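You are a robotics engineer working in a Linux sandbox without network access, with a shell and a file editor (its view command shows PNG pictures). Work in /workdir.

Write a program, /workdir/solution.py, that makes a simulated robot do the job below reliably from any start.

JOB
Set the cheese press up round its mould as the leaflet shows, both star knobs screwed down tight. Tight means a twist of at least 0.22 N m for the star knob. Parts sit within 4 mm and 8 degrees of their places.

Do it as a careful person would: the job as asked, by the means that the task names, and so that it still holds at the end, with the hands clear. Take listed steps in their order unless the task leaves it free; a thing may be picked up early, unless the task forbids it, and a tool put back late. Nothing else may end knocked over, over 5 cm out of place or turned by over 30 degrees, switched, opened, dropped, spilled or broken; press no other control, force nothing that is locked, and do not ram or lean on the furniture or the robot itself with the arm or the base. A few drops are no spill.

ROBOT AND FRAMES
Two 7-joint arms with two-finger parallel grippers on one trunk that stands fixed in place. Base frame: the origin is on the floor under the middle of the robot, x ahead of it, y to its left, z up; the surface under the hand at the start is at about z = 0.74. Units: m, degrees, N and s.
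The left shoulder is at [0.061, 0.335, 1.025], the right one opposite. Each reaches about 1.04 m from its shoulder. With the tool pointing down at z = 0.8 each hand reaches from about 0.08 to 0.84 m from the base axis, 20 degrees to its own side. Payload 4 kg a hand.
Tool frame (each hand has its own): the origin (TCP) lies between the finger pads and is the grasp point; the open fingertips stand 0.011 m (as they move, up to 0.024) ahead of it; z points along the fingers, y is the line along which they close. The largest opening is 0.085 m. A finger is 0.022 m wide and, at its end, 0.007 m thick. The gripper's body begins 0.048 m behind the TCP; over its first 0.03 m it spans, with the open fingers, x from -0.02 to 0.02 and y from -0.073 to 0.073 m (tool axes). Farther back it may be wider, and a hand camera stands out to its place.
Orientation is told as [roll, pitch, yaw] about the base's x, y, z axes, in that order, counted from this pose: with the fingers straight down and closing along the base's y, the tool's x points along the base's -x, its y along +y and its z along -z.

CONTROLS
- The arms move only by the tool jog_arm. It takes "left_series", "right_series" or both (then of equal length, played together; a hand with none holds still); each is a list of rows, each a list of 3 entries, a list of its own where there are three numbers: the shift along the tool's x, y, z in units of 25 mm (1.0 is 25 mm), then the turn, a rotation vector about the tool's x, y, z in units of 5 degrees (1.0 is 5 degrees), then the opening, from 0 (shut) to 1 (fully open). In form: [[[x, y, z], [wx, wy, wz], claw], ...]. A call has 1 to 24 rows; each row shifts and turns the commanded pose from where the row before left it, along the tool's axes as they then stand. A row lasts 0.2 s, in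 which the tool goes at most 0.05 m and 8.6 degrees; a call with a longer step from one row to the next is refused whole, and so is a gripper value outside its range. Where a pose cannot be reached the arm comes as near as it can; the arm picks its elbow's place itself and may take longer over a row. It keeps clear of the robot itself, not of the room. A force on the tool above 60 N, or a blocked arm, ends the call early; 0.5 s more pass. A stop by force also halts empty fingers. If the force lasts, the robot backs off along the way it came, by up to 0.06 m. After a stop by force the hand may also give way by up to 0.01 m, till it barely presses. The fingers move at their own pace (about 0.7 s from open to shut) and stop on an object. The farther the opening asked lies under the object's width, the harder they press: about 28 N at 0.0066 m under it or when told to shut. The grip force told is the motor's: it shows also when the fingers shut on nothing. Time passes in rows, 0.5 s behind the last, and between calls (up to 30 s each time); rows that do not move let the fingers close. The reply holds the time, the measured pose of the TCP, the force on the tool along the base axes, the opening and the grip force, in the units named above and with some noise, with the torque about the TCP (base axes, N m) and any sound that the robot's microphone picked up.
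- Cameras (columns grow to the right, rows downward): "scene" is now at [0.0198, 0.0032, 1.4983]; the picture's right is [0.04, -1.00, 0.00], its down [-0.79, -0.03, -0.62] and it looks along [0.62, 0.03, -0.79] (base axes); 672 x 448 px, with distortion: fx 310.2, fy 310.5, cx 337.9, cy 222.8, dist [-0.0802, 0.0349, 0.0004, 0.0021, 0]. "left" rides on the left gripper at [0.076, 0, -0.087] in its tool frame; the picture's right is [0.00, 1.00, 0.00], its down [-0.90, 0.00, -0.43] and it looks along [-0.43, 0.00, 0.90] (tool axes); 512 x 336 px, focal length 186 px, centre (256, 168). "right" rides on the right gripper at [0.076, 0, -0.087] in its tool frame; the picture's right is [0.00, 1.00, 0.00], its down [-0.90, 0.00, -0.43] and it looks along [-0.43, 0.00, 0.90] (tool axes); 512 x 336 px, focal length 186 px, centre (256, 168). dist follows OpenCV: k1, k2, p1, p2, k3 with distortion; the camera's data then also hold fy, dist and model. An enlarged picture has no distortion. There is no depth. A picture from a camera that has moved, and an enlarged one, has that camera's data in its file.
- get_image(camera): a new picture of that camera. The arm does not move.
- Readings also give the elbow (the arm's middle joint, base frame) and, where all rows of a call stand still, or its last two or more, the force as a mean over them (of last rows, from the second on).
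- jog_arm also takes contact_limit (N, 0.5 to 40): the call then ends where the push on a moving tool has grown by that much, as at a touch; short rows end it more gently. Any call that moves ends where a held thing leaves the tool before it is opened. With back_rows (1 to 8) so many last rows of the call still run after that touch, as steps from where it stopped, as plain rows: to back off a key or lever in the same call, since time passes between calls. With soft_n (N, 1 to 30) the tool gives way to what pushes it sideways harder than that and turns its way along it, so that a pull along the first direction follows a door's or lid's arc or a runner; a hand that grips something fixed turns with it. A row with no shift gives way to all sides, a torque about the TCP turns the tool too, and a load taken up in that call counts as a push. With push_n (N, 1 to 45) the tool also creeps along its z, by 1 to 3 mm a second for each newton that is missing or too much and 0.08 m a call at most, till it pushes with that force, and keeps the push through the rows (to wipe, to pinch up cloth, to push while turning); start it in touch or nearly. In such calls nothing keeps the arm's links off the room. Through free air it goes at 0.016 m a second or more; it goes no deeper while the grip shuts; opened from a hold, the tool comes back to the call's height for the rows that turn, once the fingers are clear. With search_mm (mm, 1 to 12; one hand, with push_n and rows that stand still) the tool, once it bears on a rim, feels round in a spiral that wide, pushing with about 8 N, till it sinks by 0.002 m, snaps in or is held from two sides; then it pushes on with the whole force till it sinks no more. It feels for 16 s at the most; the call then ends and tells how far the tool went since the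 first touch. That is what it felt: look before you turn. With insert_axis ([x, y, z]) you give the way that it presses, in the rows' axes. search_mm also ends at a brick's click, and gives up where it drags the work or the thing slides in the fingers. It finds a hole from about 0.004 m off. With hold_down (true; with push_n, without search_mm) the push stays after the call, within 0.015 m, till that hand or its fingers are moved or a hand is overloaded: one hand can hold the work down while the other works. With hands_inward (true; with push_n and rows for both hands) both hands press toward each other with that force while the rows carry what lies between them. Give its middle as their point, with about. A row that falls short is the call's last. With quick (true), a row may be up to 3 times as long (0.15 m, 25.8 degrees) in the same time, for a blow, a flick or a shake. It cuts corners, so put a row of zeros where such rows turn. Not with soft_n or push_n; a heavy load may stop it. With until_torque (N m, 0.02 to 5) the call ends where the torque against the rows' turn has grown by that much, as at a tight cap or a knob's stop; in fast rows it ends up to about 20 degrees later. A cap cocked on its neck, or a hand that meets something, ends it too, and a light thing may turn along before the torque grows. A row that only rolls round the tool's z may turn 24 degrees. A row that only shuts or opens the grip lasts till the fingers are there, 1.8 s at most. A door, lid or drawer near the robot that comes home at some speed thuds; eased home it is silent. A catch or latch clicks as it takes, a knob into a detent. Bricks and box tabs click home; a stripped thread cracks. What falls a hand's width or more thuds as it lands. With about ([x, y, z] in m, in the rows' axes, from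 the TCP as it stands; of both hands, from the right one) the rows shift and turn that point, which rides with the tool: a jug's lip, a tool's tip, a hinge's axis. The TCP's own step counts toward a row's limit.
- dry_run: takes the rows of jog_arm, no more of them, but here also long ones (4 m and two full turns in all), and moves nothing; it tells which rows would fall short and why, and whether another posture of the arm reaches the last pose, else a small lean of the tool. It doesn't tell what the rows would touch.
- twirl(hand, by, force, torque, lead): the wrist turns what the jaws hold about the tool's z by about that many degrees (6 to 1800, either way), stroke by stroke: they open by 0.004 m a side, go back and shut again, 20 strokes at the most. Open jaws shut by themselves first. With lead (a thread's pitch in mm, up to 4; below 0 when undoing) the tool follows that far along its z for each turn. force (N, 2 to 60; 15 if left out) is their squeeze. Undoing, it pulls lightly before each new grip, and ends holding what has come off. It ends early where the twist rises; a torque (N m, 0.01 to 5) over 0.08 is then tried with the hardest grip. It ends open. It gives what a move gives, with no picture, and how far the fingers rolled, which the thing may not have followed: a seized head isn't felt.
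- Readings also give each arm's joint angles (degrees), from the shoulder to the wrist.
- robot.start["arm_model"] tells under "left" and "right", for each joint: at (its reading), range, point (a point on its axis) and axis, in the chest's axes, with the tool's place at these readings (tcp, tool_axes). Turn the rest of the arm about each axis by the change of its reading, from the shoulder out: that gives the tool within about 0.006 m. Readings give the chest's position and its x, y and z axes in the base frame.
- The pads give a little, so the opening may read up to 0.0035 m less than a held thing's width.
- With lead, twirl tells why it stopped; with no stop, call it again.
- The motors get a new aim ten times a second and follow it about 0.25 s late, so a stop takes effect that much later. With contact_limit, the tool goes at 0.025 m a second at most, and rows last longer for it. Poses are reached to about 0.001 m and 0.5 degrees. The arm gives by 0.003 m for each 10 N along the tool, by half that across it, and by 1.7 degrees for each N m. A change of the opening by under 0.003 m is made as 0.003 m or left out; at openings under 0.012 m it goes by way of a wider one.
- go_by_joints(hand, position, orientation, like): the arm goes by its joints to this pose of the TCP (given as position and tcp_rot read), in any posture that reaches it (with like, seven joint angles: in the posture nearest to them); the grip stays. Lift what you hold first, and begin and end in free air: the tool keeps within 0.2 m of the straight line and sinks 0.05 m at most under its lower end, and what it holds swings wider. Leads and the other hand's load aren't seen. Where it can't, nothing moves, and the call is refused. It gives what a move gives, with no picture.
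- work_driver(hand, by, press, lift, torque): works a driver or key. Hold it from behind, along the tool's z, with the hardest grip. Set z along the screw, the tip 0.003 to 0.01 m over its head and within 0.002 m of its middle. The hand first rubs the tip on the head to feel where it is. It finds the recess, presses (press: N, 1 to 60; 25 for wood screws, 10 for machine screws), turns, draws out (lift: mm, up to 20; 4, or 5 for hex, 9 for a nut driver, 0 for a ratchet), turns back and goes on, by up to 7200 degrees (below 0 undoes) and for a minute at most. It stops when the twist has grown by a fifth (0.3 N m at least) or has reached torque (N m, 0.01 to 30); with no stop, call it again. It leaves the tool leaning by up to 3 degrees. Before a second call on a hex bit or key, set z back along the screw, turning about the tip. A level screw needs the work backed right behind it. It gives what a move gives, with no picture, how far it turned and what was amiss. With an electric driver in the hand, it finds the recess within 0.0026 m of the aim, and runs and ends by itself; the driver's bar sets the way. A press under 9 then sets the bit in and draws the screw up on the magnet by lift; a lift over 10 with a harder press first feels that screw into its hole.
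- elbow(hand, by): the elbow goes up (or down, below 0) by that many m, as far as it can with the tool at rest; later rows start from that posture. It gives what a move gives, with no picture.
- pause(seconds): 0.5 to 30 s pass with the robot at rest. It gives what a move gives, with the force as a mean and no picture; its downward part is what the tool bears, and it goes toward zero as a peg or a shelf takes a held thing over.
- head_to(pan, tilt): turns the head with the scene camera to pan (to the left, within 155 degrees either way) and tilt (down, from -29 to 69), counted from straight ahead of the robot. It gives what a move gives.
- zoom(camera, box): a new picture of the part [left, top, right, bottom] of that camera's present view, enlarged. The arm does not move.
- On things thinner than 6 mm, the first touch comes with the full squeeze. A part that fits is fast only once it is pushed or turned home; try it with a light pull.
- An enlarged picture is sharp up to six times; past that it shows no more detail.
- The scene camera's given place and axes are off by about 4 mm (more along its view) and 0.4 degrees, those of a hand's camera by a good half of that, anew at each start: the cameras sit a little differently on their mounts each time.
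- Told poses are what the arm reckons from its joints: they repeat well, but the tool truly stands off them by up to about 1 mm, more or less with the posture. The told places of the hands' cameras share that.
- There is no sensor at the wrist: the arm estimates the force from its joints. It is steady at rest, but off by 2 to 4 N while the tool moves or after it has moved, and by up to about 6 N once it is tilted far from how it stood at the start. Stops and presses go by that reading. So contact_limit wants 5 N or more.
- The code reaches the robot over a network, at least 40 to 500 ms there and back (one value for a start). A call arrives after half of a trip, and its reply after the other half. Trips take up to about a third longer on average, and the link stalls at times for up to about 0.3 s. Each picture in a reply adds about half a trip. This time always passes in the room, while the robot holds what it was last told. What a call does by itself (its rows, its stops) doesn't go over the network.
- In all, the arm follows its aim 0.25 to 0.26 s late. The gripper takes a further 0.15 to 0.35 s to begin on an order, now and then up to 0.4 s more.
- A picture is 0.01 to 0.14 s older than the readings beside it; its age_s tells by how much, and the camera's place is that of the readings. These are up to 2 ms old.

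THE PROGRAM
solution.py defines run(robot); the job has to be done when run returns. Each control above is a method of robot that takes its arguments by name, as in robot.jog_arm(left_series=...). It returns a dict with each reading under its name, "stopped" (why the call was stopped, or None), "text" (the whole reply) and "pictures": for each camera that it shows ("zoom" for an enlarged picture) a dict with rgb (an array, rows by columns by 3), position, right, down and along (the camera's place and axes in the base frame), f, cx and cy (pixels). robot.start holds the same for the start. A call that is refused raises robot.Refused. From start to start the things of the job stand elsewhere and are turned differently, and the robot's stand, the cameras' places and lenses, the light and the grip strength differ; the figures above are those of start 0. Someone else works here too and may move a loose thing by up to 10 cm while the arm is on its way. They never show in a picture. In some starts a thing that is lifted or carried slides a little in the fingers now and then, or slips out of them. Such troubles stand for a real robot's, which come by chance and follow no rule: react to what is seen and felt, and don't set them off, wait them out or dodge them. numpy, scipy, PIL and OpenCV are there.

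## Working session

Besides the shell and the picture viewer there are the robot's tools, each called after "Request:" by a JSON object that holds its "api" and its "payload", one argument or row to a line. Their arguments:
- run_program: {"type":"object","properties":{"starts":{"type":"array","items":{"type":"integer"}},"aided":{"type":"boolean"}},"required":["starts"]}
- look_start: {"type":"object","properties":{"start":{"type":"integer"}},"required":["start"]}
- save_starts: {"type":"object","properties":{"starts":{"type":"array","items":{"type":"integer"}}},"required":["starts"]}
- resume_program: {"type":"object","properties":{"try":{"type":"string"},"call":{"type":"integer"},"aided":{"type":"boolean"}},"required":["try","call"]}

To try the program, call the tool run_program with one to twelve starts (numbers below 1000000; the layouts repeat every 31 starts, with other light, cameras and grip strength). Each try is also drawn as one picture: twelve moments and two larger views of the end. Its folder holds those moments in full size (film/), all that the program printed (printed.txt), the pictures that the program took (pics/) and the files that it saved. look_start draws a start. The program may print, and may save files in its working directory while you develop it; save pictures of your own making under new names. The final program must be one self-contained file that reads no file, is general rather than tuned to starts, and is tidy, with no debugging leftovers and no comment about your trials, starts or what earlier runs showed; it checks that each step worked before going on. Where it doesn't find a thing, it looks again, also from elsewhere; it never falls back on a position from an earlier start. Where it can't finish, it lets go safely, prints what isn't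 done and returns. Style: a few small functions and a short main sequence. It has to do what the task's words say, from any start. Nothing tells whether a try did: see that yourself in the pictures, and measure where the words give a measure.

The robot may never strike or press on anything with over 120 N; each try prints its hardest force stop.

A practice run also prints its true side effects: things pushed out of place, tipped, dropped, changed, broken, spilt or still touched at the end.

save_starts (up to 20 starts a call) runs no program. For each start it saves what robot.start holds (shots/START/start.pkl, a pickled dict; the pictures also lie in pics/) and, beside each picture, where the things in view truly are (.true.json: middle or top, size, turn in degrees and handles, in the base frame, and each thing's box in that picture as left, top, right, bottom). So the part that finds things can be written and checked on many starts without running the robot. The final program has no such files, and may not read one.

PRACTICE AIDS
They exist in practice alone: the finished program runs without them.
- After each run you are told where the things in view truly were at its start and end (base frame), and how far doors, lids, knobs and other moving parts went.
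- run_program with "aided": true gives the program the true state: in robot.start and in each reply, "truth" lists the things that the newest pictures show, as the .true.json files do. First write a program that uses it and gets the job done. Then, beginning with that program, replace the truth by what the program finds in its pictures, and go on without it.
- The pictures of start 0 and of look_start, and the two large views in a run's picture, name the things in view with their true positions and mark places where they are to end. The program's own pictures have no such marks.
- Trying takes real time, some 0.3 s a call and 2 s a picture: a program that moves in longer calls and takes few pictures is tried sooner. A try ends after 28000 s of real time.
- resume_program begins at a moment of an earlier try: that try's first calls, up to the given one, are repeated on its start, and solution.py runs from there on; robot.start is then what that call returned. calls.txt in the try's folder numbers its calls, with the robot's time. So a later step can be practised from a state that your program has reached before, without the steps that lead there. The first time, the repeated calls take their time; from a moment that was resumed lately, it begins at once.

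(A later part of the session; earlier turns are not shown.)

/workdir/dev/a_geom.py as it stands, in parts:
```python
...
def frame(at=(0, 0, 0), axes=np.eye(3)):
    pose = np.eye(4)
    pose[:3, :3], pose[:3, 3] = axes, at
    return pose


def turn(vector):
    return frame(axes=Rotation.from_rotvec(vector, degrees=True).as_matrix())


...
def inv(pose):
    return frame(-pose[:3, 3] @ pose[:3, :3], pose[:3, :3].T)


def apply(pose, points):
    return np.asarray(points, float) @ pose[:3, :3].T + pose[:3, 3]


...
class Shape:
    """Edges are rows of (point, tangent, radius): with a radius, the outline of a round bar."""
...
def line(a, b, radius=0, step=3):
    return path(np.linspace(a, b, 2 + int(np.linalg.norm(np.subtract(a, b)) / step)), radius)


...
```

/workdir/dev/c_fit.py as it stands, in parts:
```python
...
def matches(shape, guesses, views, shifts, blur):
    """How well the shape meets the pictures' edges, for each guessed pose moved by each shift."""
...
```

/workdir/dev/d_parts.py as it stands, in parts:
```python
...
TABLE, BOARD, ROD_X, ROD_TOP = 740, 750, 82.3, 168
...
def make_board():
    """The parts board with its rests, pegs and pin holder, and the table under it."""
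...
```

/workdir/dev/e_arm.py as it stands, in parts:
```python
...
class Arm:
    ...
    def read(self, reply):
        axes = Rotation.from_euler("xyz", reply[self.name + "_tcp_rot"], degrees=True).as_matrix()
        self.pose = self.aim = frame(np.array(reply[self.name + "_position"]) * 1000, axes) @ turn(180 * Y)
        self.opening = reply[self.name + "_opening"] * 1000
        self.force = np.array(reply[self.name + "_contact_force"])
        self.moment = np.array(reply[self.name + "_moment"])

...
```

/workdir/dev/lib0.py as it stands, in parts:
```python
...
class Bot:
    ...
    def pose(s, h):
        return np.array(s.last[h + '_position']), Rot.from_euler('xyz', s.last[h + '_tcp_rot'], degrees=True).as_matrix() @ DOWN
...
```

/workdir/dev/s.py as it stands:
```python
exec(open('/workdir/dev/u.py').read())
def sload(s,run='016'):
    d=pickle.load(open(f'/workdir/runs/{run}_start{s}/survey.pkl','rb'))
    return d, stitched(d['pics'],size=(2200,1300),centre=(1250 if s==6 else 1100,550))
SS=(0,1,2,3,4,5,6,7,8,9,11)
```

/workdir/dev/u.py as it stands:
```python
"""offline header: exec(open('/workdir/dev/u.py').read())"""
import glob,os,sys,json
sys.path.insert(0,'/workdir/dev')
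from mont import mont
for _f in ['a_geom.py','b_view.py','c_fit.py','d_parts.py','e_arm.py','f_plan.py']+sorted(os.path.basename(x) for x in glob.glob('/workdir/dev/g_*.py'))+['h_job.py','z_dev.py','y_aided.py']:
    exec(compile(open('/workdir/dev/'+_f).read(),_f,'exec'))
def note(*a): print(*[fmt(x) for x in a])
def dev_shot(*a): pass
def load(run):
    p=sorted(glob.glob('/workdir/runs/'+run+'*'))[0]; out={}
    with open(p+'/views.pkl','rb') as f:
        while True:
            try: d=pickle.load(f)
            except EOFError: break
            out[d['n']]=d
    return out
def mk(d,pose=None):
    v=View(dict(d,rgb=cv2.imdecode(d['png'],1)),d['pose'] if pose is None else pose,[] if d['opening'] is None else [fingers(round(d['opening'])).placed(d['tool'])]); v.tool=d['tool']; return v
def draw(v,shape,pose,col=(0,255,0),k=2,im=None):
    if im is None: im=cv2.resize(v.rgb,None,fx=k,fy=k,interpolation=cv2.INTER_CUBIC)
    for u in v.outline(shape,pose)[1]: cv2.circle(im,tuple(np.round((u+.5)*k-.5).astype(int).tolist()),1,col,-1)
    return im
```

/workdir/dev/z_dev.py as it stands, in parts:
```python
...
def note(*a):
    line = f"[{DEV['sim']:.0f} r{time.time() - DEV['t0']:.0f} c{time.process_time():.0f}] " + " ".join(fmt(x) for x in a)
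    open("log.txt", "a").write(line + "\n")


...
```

```bash
cd /workdir
grep -v settle runs/011_start10/log.txt | cut -c1-190 | grep -v "plan\|grip" | tail -44; ls runs/011_start10 | grep jpg | tail -14; ls runs/012_start10; cat runs/012_start10/log.txt | cut -c1-250 | head -20
```

```text
[302 r503 c1] turn [0, 0.3, 0] [0. 0. 0. 0. 0. 0.] [0. 0. 0. 0. 0. 0.]
[304 r505 c1] turn [0, -0.3, 0] [0. 0. 0. 0. 0. 0.] [0. 0. 0. 0. 0. 0.]
[307 r508 c1] turn [0, 0, 0.3] [0. 0. 0. 0. 0. 0.] [0. 0. 0. 0. 0. 0.]
[309 r511 c1] turn [0, 0, -0.3] [0. 0. 0. 0. 0. 0.] [0.  0.1 0.  0.  0.  0. ]
[332 r542 c4] inspect pale bar 0.66 [ 481.06 -110.91  757.55] [ 0.31  0.9  -0.02]
[356 r590 c6] held pale bar 0.74 [ 0.66 -0.03  1.34 -0.05  0.78 -0.04] 28.00
[356 r595 c7] host base 0.44 [-0.37 -0.29  0.    0.    0.    0.12] [-0.29  0.37  0.  ]
[374 r642 c7]   STOP right jog_arm stopped in row 9 (right hand): the force on the tool changed by as much as was asked; the comma [ 584.6 -113.6  875.4] [ 1.1 -0.1  2.4]
[374 r642 c7] lowered [0.73 0.32 0.01 0.18 0.04 0.43] [ 0.6  2.  -1.4] [ 1.1 -0.1  2.4] [-0.15  0.08  0.05]
[379 r651 c7] seated pale bar 0.78 [-0.62 -0.84 -0.62 -0.37 -0.12  0.09] [-0.42 -0.07 95.9 ] 0.21
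[399 r682 c13] inspect spring cup 0.59 [ 539.93 -259.09  751.5 ] [ 0.5  -0.62 -0.  ]
[428 r751 c18] held spring cup 0.78 [-0.84  0.    0.24  0.05 -0.54  0.  ] 26.90
[428 r757 c19] host base 0.64 [ 0.17 -0.02  0.   -0.   -0.    0.06] [-0.03 -0.17  0.  ]
[446 r819 c19] lowered [ 0.89  0.41 -4.45 -0.14 -0.05 -0.02] [ 0.8  0.1 -1.3] [ 1.4 -0.9  3.4] [-0.04  0.3  -0.18]
[451 r830 c19] seated spring cup 0.81 [-1.31 -0.07 -0.58 -4.47  0.29 -0.  ] [ 82.58   0.39 105.47] 4.61
[467 r856 c25] inspect spring cup 0.67 [ 405.84 -259.98  751.21] [ 0.92 -0.15 -0.  ]
[490 r893 c31] held spring cup 0.75 [-0.15  0.01  0.52 -0.22 -0.95  0.05] 28.00
[490 r898 c31] host base 0.65 [-0.69  0.62  0.   -0.   -0.   -0.23] [0.63 0.69 0.  ]
[508 r938 c31] lowered [ 1.05  0.52 -4.1  -0.06  0.01 -0.32] [0.6 0.7 0.5] [-0.1  0.   5. ] [-0.04  0.06 -0.18]
[512 r970 c31] seated spring cup 0.77 [-0.97 -0.16  4.37 -0.32  0.23 -0.  ] [-81.96  -0.07 110.76] 0.45
[532 r996 c35] inspect spring 0.48 [487.6  119.88 751.47] [ 0.62  0.99 29.62]
[554 r1039 c37] held spring 0.45 [-0.02  0.02  0.05  0.07 -4.43 -0.  ] 22.00
[554 r1043 c37] host base 0.58 [ 0.8   0.17 -0.   -0.    0.   -0.06] [ 0.17 -0.8  -0.  ]
[572 r1092 c37]   STOP left jog_arm stopped in row 6 (left hand): the force on the tool changed by as much as was asked; the comman [584.9 -26.1 899.2] [2.7 0.1 2.3]
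[572 r1092 c37] lowered [ 0.61  0.48  1.44 -0.57 -0.18  0.56] [2.3 0.7 0.3] [2.7 0.1 2.3] [0.32 0.43 0.11]
[576 r1103 c37] seated spring 0.41 [-0.46  2.48  0.99  0.22 -0.62  0.02] [ 84.93  -0.26 116.94] 0.86
[599 r1136 c43] inspect spring 0.53 [ 638.51 -477.89  750.21] [  0.61   0.21 -29.85]
[621 r1177 c47]   STOP right jog_arm stopped in row 5 (right hand): the held thing left the tool; the commanded pose is now the meas [ 639.6 -477.2  823.9] [ 1.4 -0.2 -0.8]
[628 r1187 c48] held spring 0.04 [ 3.43 -0.    3.5  -0.03 -0.07 -0.  ] 14.00
[628 r1190 c48] host base 0.66 [-0.6  -0.25 -0.   -0.    0.    0.18] [-0.25  0.6  -0.  ]
[646 r1226 c49] lowered [ 0.7   0.39 -5.06  0.29  0.2   0.01] [0.9 0.3 0.3] [1.4 0.7 0.7] [-0.09  0.18 -0.07]
[650 r1239 c49] seated spring 0.24 [ 2.38  4.72 -1.99 -0.71 -0.06 -0.  ] [-77.02  -2.95 107.46] 0.44
[659 r1251 c50] inspect pin 0.64 [ 538.55 -300.08  750.86] [-0.06  0.03  0.  ]
[687 r1306 c51] held pin 0.65 [-0.83  0.01 -0.73  0.    0.26 -0.  ] 8.00
[687 r1309 c51] host pale bar 0.70 [ 0.55 -0.58  0.   -0.   -0.   -0.  ] [-0.99 -0.62 95.9 ]
[699 r1345 c51]   STOP right jog_arm stopped in row 13 (right hand): the force on the tool changed by as much as was asked; the comm [ 584.  -110.1  916.3] [ 0.7 -0.8  0.7]
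[699 r1345 c51] lowered [-0.11  0.43  4.07  0.06  0.3  -0.07] [ 0.1  1.3 -0.3] [ 0.7 -0.8  0.7] [ 0.03  0.24 -0.07]
[704 r1365 c52] seated pin 0.32 [ 0.05  5.11 -0.52 -0.16  1.37  0.  ] [  4.62  -0.22 100.04] 1.68
[712 r1377 c52] inspect dark bar 0.69 [ 428.28 -110.78  757.85] [ 0.21 -0.36 -0.02]
[732 r1429 c53] held dark bar 0.57 [ 0.25 -0.03  0.69  0.05  0.42 -0.07] 28.00
[732 r1434 c54] host base 0.53 [ 0.17 -0.49  0.    0.   -0.   -0.01] [-0.49 -0.17  0.  ]
[746 r1469 c54]   STOP right jog_arm stopped in row 12 (right hand): the force on the tool changed by as much as was asked; the comm [ 584.4 -110.9  940.5] [0.9 1.3 0.7]
[746 r1469 c54] lowered [ 0.72  0.15 19.41 -0.08  0.15  0.21] [0.6 1.  0.2] [0.9 1.3 0.7] [-0.27  0.33 -0.03]
[746 r1469 c54] TROUBLE the dark bar does not go in
v029_host_base.jpg
v030_host_base.jpg
v031_seated_spring.jpg
v032_see_pin.jpg
v033_see_pin.jpg
v034_held_pin.jpg
v035_host_pale_bar.jpg
v036_seated_pin.jpg
v037_see_dark_bar.jpg
v038_see_dark_bar.jpg
v039_held_dark_bar.jpg
v040_held_dark_bar.jpg
v041_host_base.jpg
v042_host_base.jpg
calls.txt
film
film.png
log.txt
pics
printed.txt
solution.py
[23 r27 c0] after joints [ 0.1   0.1   0.   -0.02 -0.1  -0.1 ]
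[24 r30 c0] 1.5 [1. 0. 0.] [-0.5   0.1   0.    0.08 -0.12 -0.1 ] [0.7 0.6 1. ] [3.6, 39.3, -31.4, 63.7, 19.5, 81.6, 48.1]
[25 r31 c0] 1.5 [-1. -0. -0.] [ 0.    0.1   0.1   0.08 -0.12 -0.1 ] [ 0.7  0.5 -0.2] [3.6, 39.2, -31.4, 64.0, 19.4, 81.5, 48.0]
[26 r32 c0] 1.5 [0. 1. 0.] [ 0.1  -0.4  -0.1   0.08 -0.12 -0.1 ] [ 0.1 -0.6 -0.6] [3.7, 39.3, -31.4, 63.9, 19.4, 81.6, 48.0]
[28 r34 c0] 1.5 [-0. -1. -0.] [-0.2   0.1  -0.1   0.08 -0.12 -0.1 ] [ 1.6  0.5 -0.5] [3.6, 39.2, -31.4, 64.0, 19.4, 81.5, 48.0]
[29 r36 c0] 1.5 [-0. -0. -1.] [ 0.2   0.4   0.1   0.08 -0.12 -0.1 ] [ 0.9 -0.2 -0.5] [3.6, 39.3, -31.4, 64.2, 19.4, 81.3, 48.0]
[30 r38 c0] 1.5 [0. 0. 1.] [ 0.    0.2   0.    0.08 -0.12 -0.1 ] [ 0.7  0.2 -0.5] [3.6, 39.2, -31.4, 64.0, 19.4, 81.5, 48.0]
[32 r39 c0] 3 [1. 0. 0.] [-0.5  -0.3   0.2   0.08 -0.12 -0.1 ] [-0.7  0.6  0.5] [3.7, 39.5, -31.3, 63.3, 19.5, 81.8, 48.2]
[33 r41 c0] 3 [-1. -0. -0.] [ 0.1  -0.1   0.    0.08 -0.12 -0.1 ] [ 1.   1.4 -0.2] [3.6, 39.2, -31.4, 64.0, 19.4, 81.5, 48.1]
[34 r43 c0] 3 [0. 1. 0.] [ 0.    0.5   0.2   0.08 -0.12 -0.1 ] [ 0.  -0.2  0.3] [4.0, 39.3, -31.3, 63.7, 19.4, 81.7, 47.8]
[35 r44 c0] 3 [-0. -1. -0.] [ 0.2   0.   -0.1   0.08 -0.12 -0.1 ] [0.1 0.8 0.7] [3.6, 39.2, -31.3, 64.0, 19.4, 81.5, 48.1]
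[37 r46 c0] 3 [-0. -0. -1.] [ 0.2   0.2   0.1   0.08 -0.12 -0.1 ] [0.8 0.5 0.7] [3.6, 39.3, -31.3, 64.3, 19.4, 81.1, 48.0]
[38 r47 c0] 3 [0. 0. 1.] [ 0.    0.2   0.2   0.08 -0.12 -0.1 ] [-0.1  0.3  0.1] [3.6, 39.2, -31.3, 64.0, 19.4, 81.5, 48.1]
[39 r49 c0] 6 [1. 0. 0.] [-0.2   0.    0.2   0.08 -0.12 -0.1 ] [ 0.3  0.8 -0.5] [3.9, 40.0, -31.1, 62.5, 19.5, 82.2, 48.5]
[40 r50 c0] 6 [-1. -0. -0.] [ 0.1  -0.3   0.1   0.08 -0.12 -0.2 ] [ 1.5  0.6 -0.1] [3.6, 39.1, -31.2, 64.0, 19.3, 81.5, 48.1]
[42 r51 c0] 6 [0. 1. 0.] [ 0.4   0.   -0.3   0.08 -0.12 -0.2 ] [1.  0.  0.2] [4.4, 39.5, -31.1, 63.4, 19.4, 81.8, 47.6]
[43 r53 c0] 6 [-0. -1. -0.] [-0.1  -0.1  -0.1   0.08 -0.12 -0.1 ] [0.6 0.8 0.2] [3.6, 39.1, -31.2, 64.1, 19.3, 81.5, 48.2]
[44 r55 c0] 6 [-0. -0. -1.] [ 0.2  -0.2  -0.3   0.08 -0.12 -0.2 ] [-0.1  0.   0.5] [3.6, 39.4, -31.1, 64.8, 19.4, 80.6, 48.0]
[46 r56 c0] 6 [0. 0. 1.] [ 0.   -0.3   0.5   0.08 -0.12 -0.1 ] [0.1 0.5 0.2] [3.7, 39.1, -31.1, 64.0, 19.2, 81.5, 48.2]
[47 r58 c0] 12 [1. 0. 0.] [-0.7  -0.2  -0.4   0.08 -0.12 -0.1 ] [-0.4  1.7  0.6] [4.1, 40.7, -30.8, 61.2, 19.6, 82.7, 48.9]
```

```bash
cd /workdir
OMP_NUM_THREADS=1 python3 /tmp/t3.py 4 5 | cut -c1-170
```

```text
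== 4 (0.33 0.17) [  -0.45 -226.91] 89.25 -90.00 leaf [  63.49 -186.97   -0.  ] 1.47
  BAD base         [  4.46 223.73  -0.77] tilt 0.40 (0.54 0.86 0.22) | false (0.15 0.81 0.13) margin 0.40 t 2.78
  BAD mould        [  2.2  224.11   0.52] tilt 0.24 (0.60 0.87 0.28) | false (0.31 0.77 0.11) margin 0.32 t 1.94
  BAD follower     [  2.7  223.96  -2.84] tilt 0.37 (0.58 0.84 0.24) | false (0.23 0.84 0.04) margin 0.34 t 0.55
  BAD tray         [ 15.82 229.49 -11.32] tilt 0.88 (0.39 0.83 0.28) | false (0.38 0.16 0.18) margin 0.22 t 1.62
  BAD dark bar     [  7.5  225.19  -6.5 ] tilt 2.54 (0.74 0.86 0.17) | false (0.29 0.77 0.18) margin 0.48 t 1.49
  BAD pale bar     [  8.43 225.45  -6.79] tilt 3.26 (0.74 0.83 0.18) | false (0.25 0.83 0.18) margin 0.50 t 1.76
  BAD pusher block [  9.41 226.31  -3.72] tilt 89.67 (0.51 0.71 0.15) | false (0.27 0.15 0.10) margin 0.41 t 0.59
  BAD pin          [  4.37 223.72  -0.58] tilt 3.12 (0.49 0.45 0.13) | false (0.27 0.83 -0.01) margin 0.11 t 0.28
  BAD knob         [  5.18 225.87  -1.11] tilt 13.16 (0.56 0.83 0.16) | false (0.56 0.52 0.20) margin 0.10 t 1.76
  BAD knob         [  1.47 224.48   0.65] tilt 1.27 (0.56 0.52 0.20) | false (0.33 0.27 0.14) margin 0.30 t 1.61
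  BAD spring cup   [ 110.96 -148.43    0.82] tilt 0.67 (0.51 0.71 0.23) | false (0.41 0.58 0.21) margin 0.14 t 1.13
  BAD spring cup   [  5.51 226.48  -2.42] tilt 33.46 (0.41 0.58 0.21) | false (0.26 0.59 0.12) margin 0.15 t 1.25
  BAD spring       [ 13.49 230.82 -13.47] tilt 1.10 (0.47 0.76 0.19) | false (0.46 0.73 0.22) margin 0.02 t 0.99
  BAD spring       [  5.78 222.7   -3.59] tilt 2.53 (0.46 0.73 0.22) | false (0.37 0.54 0.10) margin 0.14 t 0.99
== 5 (0.28 0.17) [   4.06 -268.96] 90.31 -90.00 leaf [ -31.74 -188.89    0.  ] 1.54
  BAD base         [  2.28 271.32  -2.05] tilt 0.27 (0.50 0.84 0.22) | false (0.17 0.84 0.10) margin 0.34 t 2.67
  BAD mould        [  2.29 270.64  -0.38] tilt 1.21 (0.58 0.82 0.27) | false (0.53 0.83 0.11) margin 0.05 t 1.92
  BAD follower     [ -1.49 271.18   2.21] tilt 0.29 (0.64 0.78 0.23) | false (0.13 0.82 0.03) margin 0.50 t 0.56
  BAD tray         [ 10.12 276.73  -9.39] tilt 1.92 (0.40 0.95 0.29) | false (0.26 0.89 0.15) margin 0.15 t 1.73
  BAD dark bar     [  7.88 271.37  -2.88] tilt 28.56 (0.32 0.89 0.17) | false (0.28 0.80 0.18) margin 0.06 t 1.22
  BAD pale bar     [ -5.97 271.69  -2.86] tilt 29.83 (0.31 0.76 0.18) | false (0.35 0.57 0.20) margin 0.02 t 1.59
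  BAD pusher block [  7.45 277.06  -7.01] tilt 1.58 (0.78 0.69 0.22) | false (0.40 0.14 0.10) margin 0.54 t 0.54
  BAD pin          [ -0.36 271.7   -0.69] tilt 2.98 (0.48 0.41 0.11) | false (0.26 0.90 -0.01) margin 0.08 t 0.25
  BAD knob         [  5.92 277.17  -9.51] tilt 1.43 (0.60 0.79 0.19) | false (0.58 0.65 0.17) margin 0.07 t 1.98
  BAD knob         [ -6.57 273.66   8.19] tilt 12.45 (0.58 0.65 0.17) | false (0.32 0.72 0.14) margin 0.23 t 1.70
  BAD spring cup   [  1.04 273.96  -2.41] tilt 93.13 (0.71 0.56 0.23) | false (0.50 0.62 0.22) margin 0.19 t 1.31
  BAD spring cup   [ -33.1  -163.75   -1.33] tilt 0.82 (0.50 0.62 0.22) | false (0.26 0.66 0.10) margin 0.23 t 1.33
  BAD spring       [  5.04 269.57  -3.23] tilt 1.00 (0.55 0.74 0.19) | false (0.51 0.78 0.20) margin 0.02 t 1.13
  BAD spring       [ 10.98 281.72 -13.45] tilt 3.63 (0.51 0.78 0.20) | false (0.30 0.79 0.12) margin 0.21 t 1.18
```

View /tmp/sv4.png

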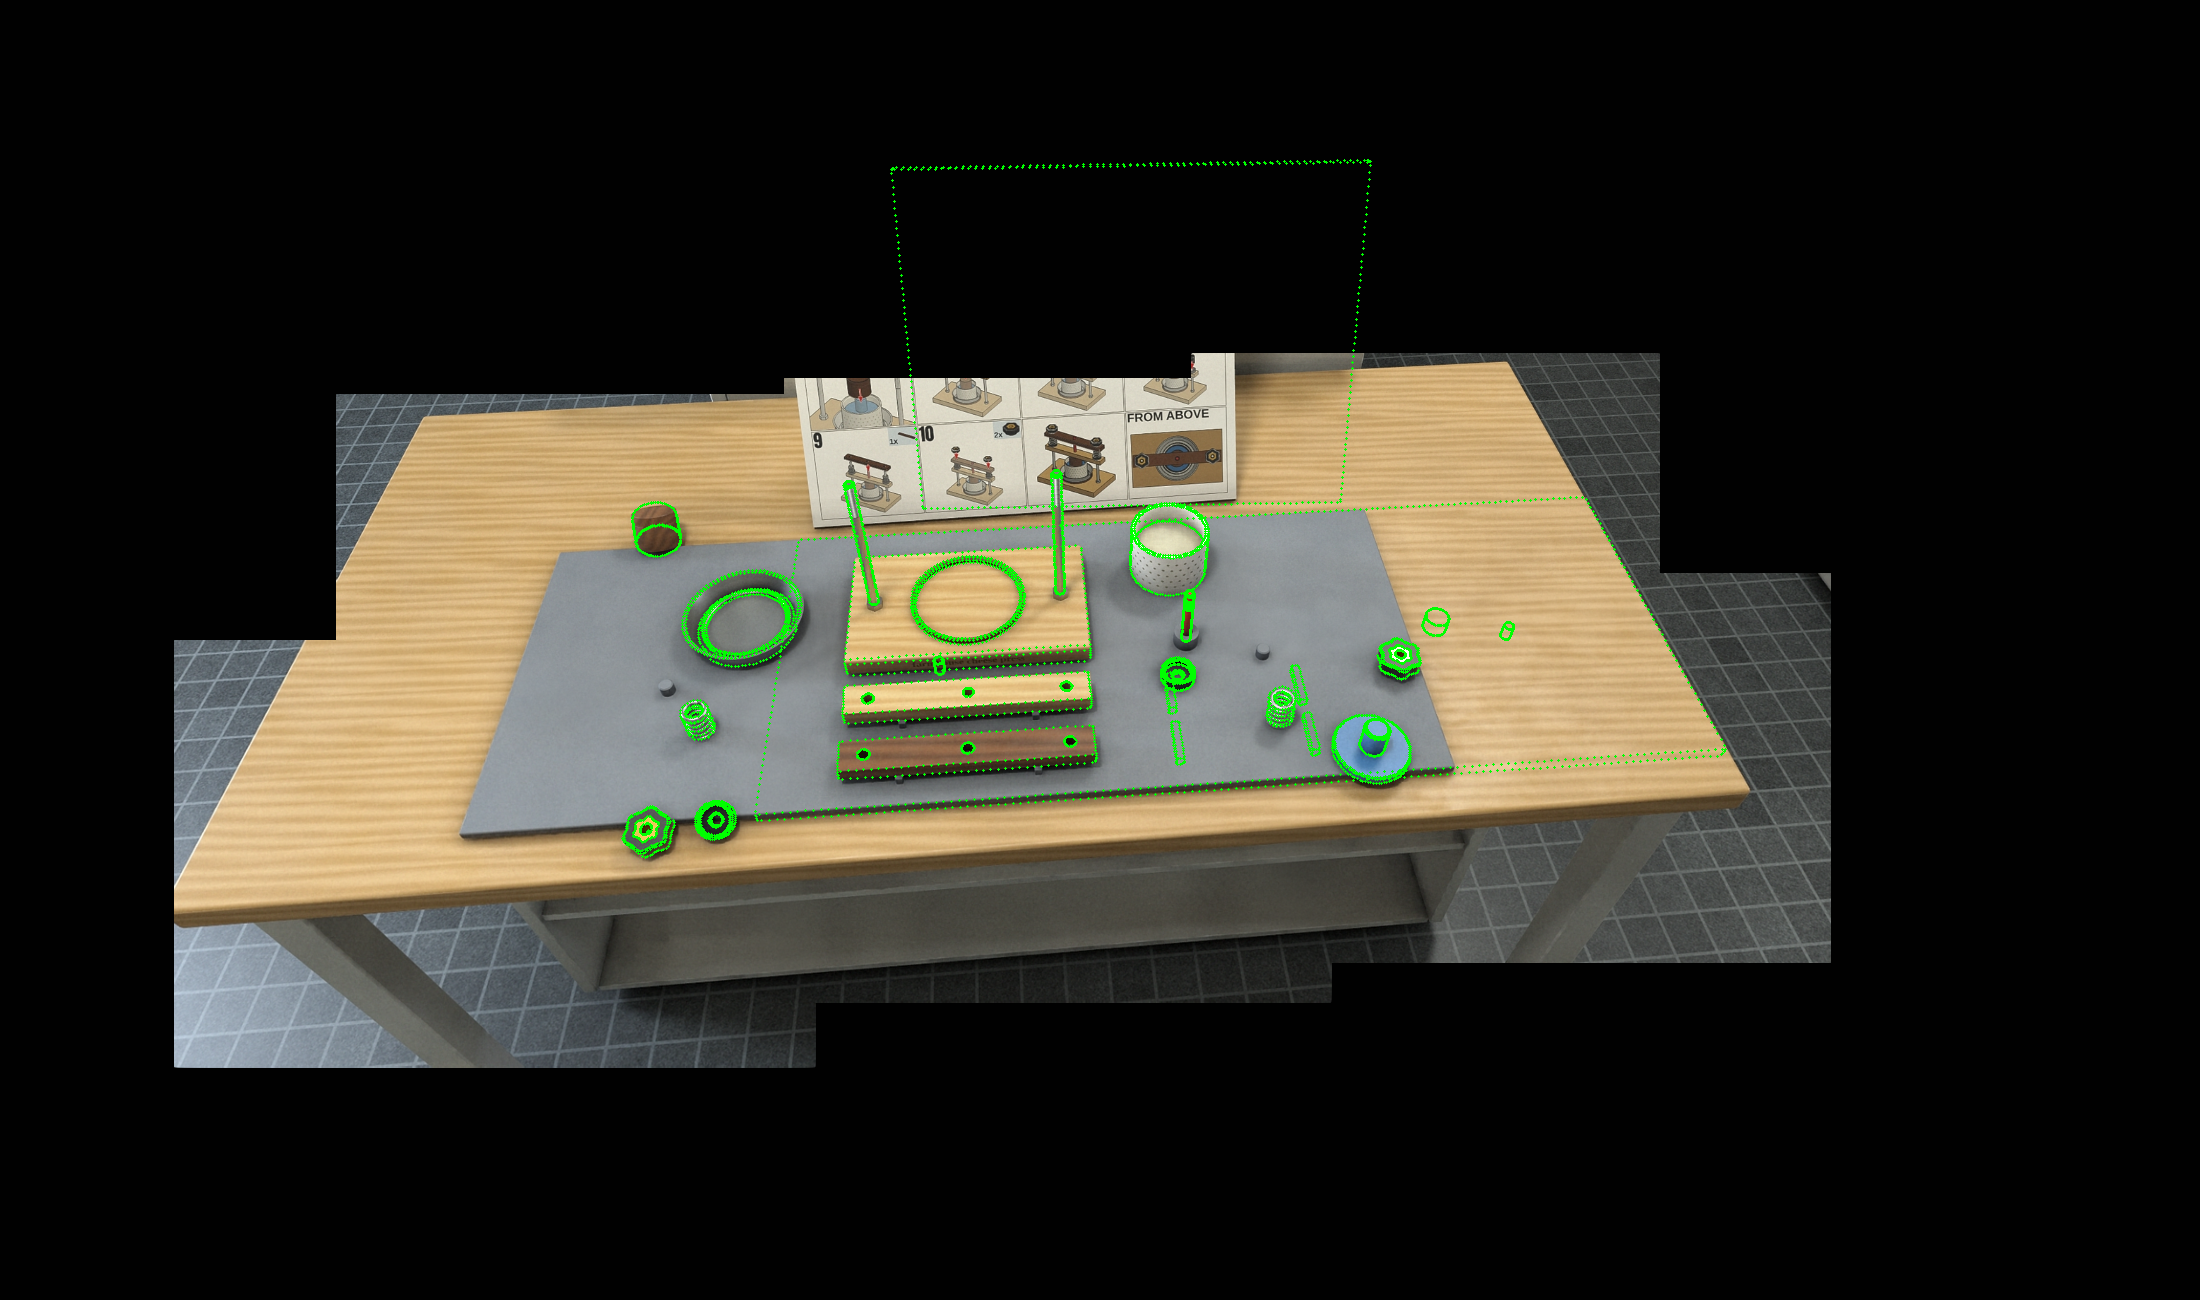

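```bash
cd /workdir; cat > /tmp/t4.py <<'E'
exec(open('/workdir/dev/s.py').read())
ims=[]
for s in SS:
    d,v=sload(s)
    tb=[t for t in d['truth'] if t['name']=='grey parts board'][0]; tl=[t for t in d['truth'] if 'leaflet' in t['name']]
    b=make_board(); pose=frame((tb['centre'][0]*1000,tb['centre'][1]*1000,TABLE))@turn((tb['yaw']+180)*Z)
    out=[]
    for a,c in (((-390,-150),(-390,150)),((390,-150),(390,150)),((-390,150),(390,150)),((-390,-150),(390,-150))):
        sh=Shape(line((*a,10),(*c,10),0,6),lambda p:np.full(p.shape[:-1],9.))
        ax=X if a[0]==c[0] else Y
        sh_=np.arange(-25,25,.5)[:,None]*(pose[:3,:3]@ax)
        m=matches(sh,[pose],[v],sh_,1)[0]; out.append((np.arange(-25,25,.5)[m.argmax()],m.max()))
    note(s,tb['size'],tb['centre'],tb['yaw'],*out,[(t['size'],apply(inv(pose),np.array(t['centre'])*1000),t['yaw']) for t in tl])
E
OMP_NUM_THREADS=1 python3 /tmp/t4.py
```

```text
0 [0.78, 0.3, 0.024] [0.595, -0.01, 0.752] -90.00 (6.50 0.14) (5.50 0.17) (0.50 0.21) (1.50 0.24) [([0.42, 0.193, 0.265], array([  -4., -276.,  133.]), -89.0)]
1 [0.78, 0.3, 0.024] [0.54, -0.043, 0.752] -90.00 (-0.50 0.18) (2.00 0.20) (4.00 0.25) (4.00 0.22) [([0.42, 0.193, 0.265], array([ -15., -281.,  133.]), -88.0)]
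2 [0.78, 0.3, 0.024] [0.579, -0.03, 0.752] -92.00 (-3.00 0.22) (1.50 0.25) (-6.00 0.22) (-7.50 0.23) []
3 [0.78, 0.3, 0.024] [0.527, 0.048, 0.752] -89.00 (-3.50 0.11) (-11.00 0.10) (5.00 0.17) (5.50 0.16) [([0.42, 0.193, 0.265], array([  14.81, -297.3 ,  133.  ]), -90.0)]
4 [0.78, 0.3, 0.024] [0.639, 0.054, 0.752] -90.00 (-2.00 0.16) (-2.00 0.20) (-0.50 0.14) (-18.00 0.21) []
5 [0.78, 0.3, 0.024] [0.695, 0.069, 0.752] -90.00 (2.50 0.22) (4.00 0.21) (-2.50 0.24) (-3.50 0.23) []
6 [0.78, 0.3, 0.024] [0.595, -0.06, 0.752] -90.00 (-0.50 0.18) (4.50 0.24) (-6.00 0.24) (-8.00 0.19) []
7 [0.78, 0.3, 0.024] [0.545, -0.01, 0.752] -90.00 (0.50 0.18) (-0.50 0.17) (0.50 0.20) (1.50 0.21) []
8 [0.78, 0.3, 0.024] [0.587, 0.03, 0.752] -88.00 (4.50 0.11) (5.00 0.13) (8.50 0.14) (-25.00 0.18) [([0.42, 0.193, 0.265], array([ -80.8 , -279.35,  133.  ]), -89.0)]
9 [0.78, 0.3, 0.024] [0.586, 0.047, 0.752] -89.00 (7.00 0.14) (6.00 0.19) (-4.00 0.18) (-23.00 0.20) [([0.42, 0.193, 0.265], array([  -7.69, -268.91,  133.  ]), -90.0)]
11 [0.78, 0.3, 0.024] [0.695, 0.09, 0.752] -90.00 (-3.00 0.19) (5.00 0.22) (-4.00 0.21) (-6.50 0.21) []
```

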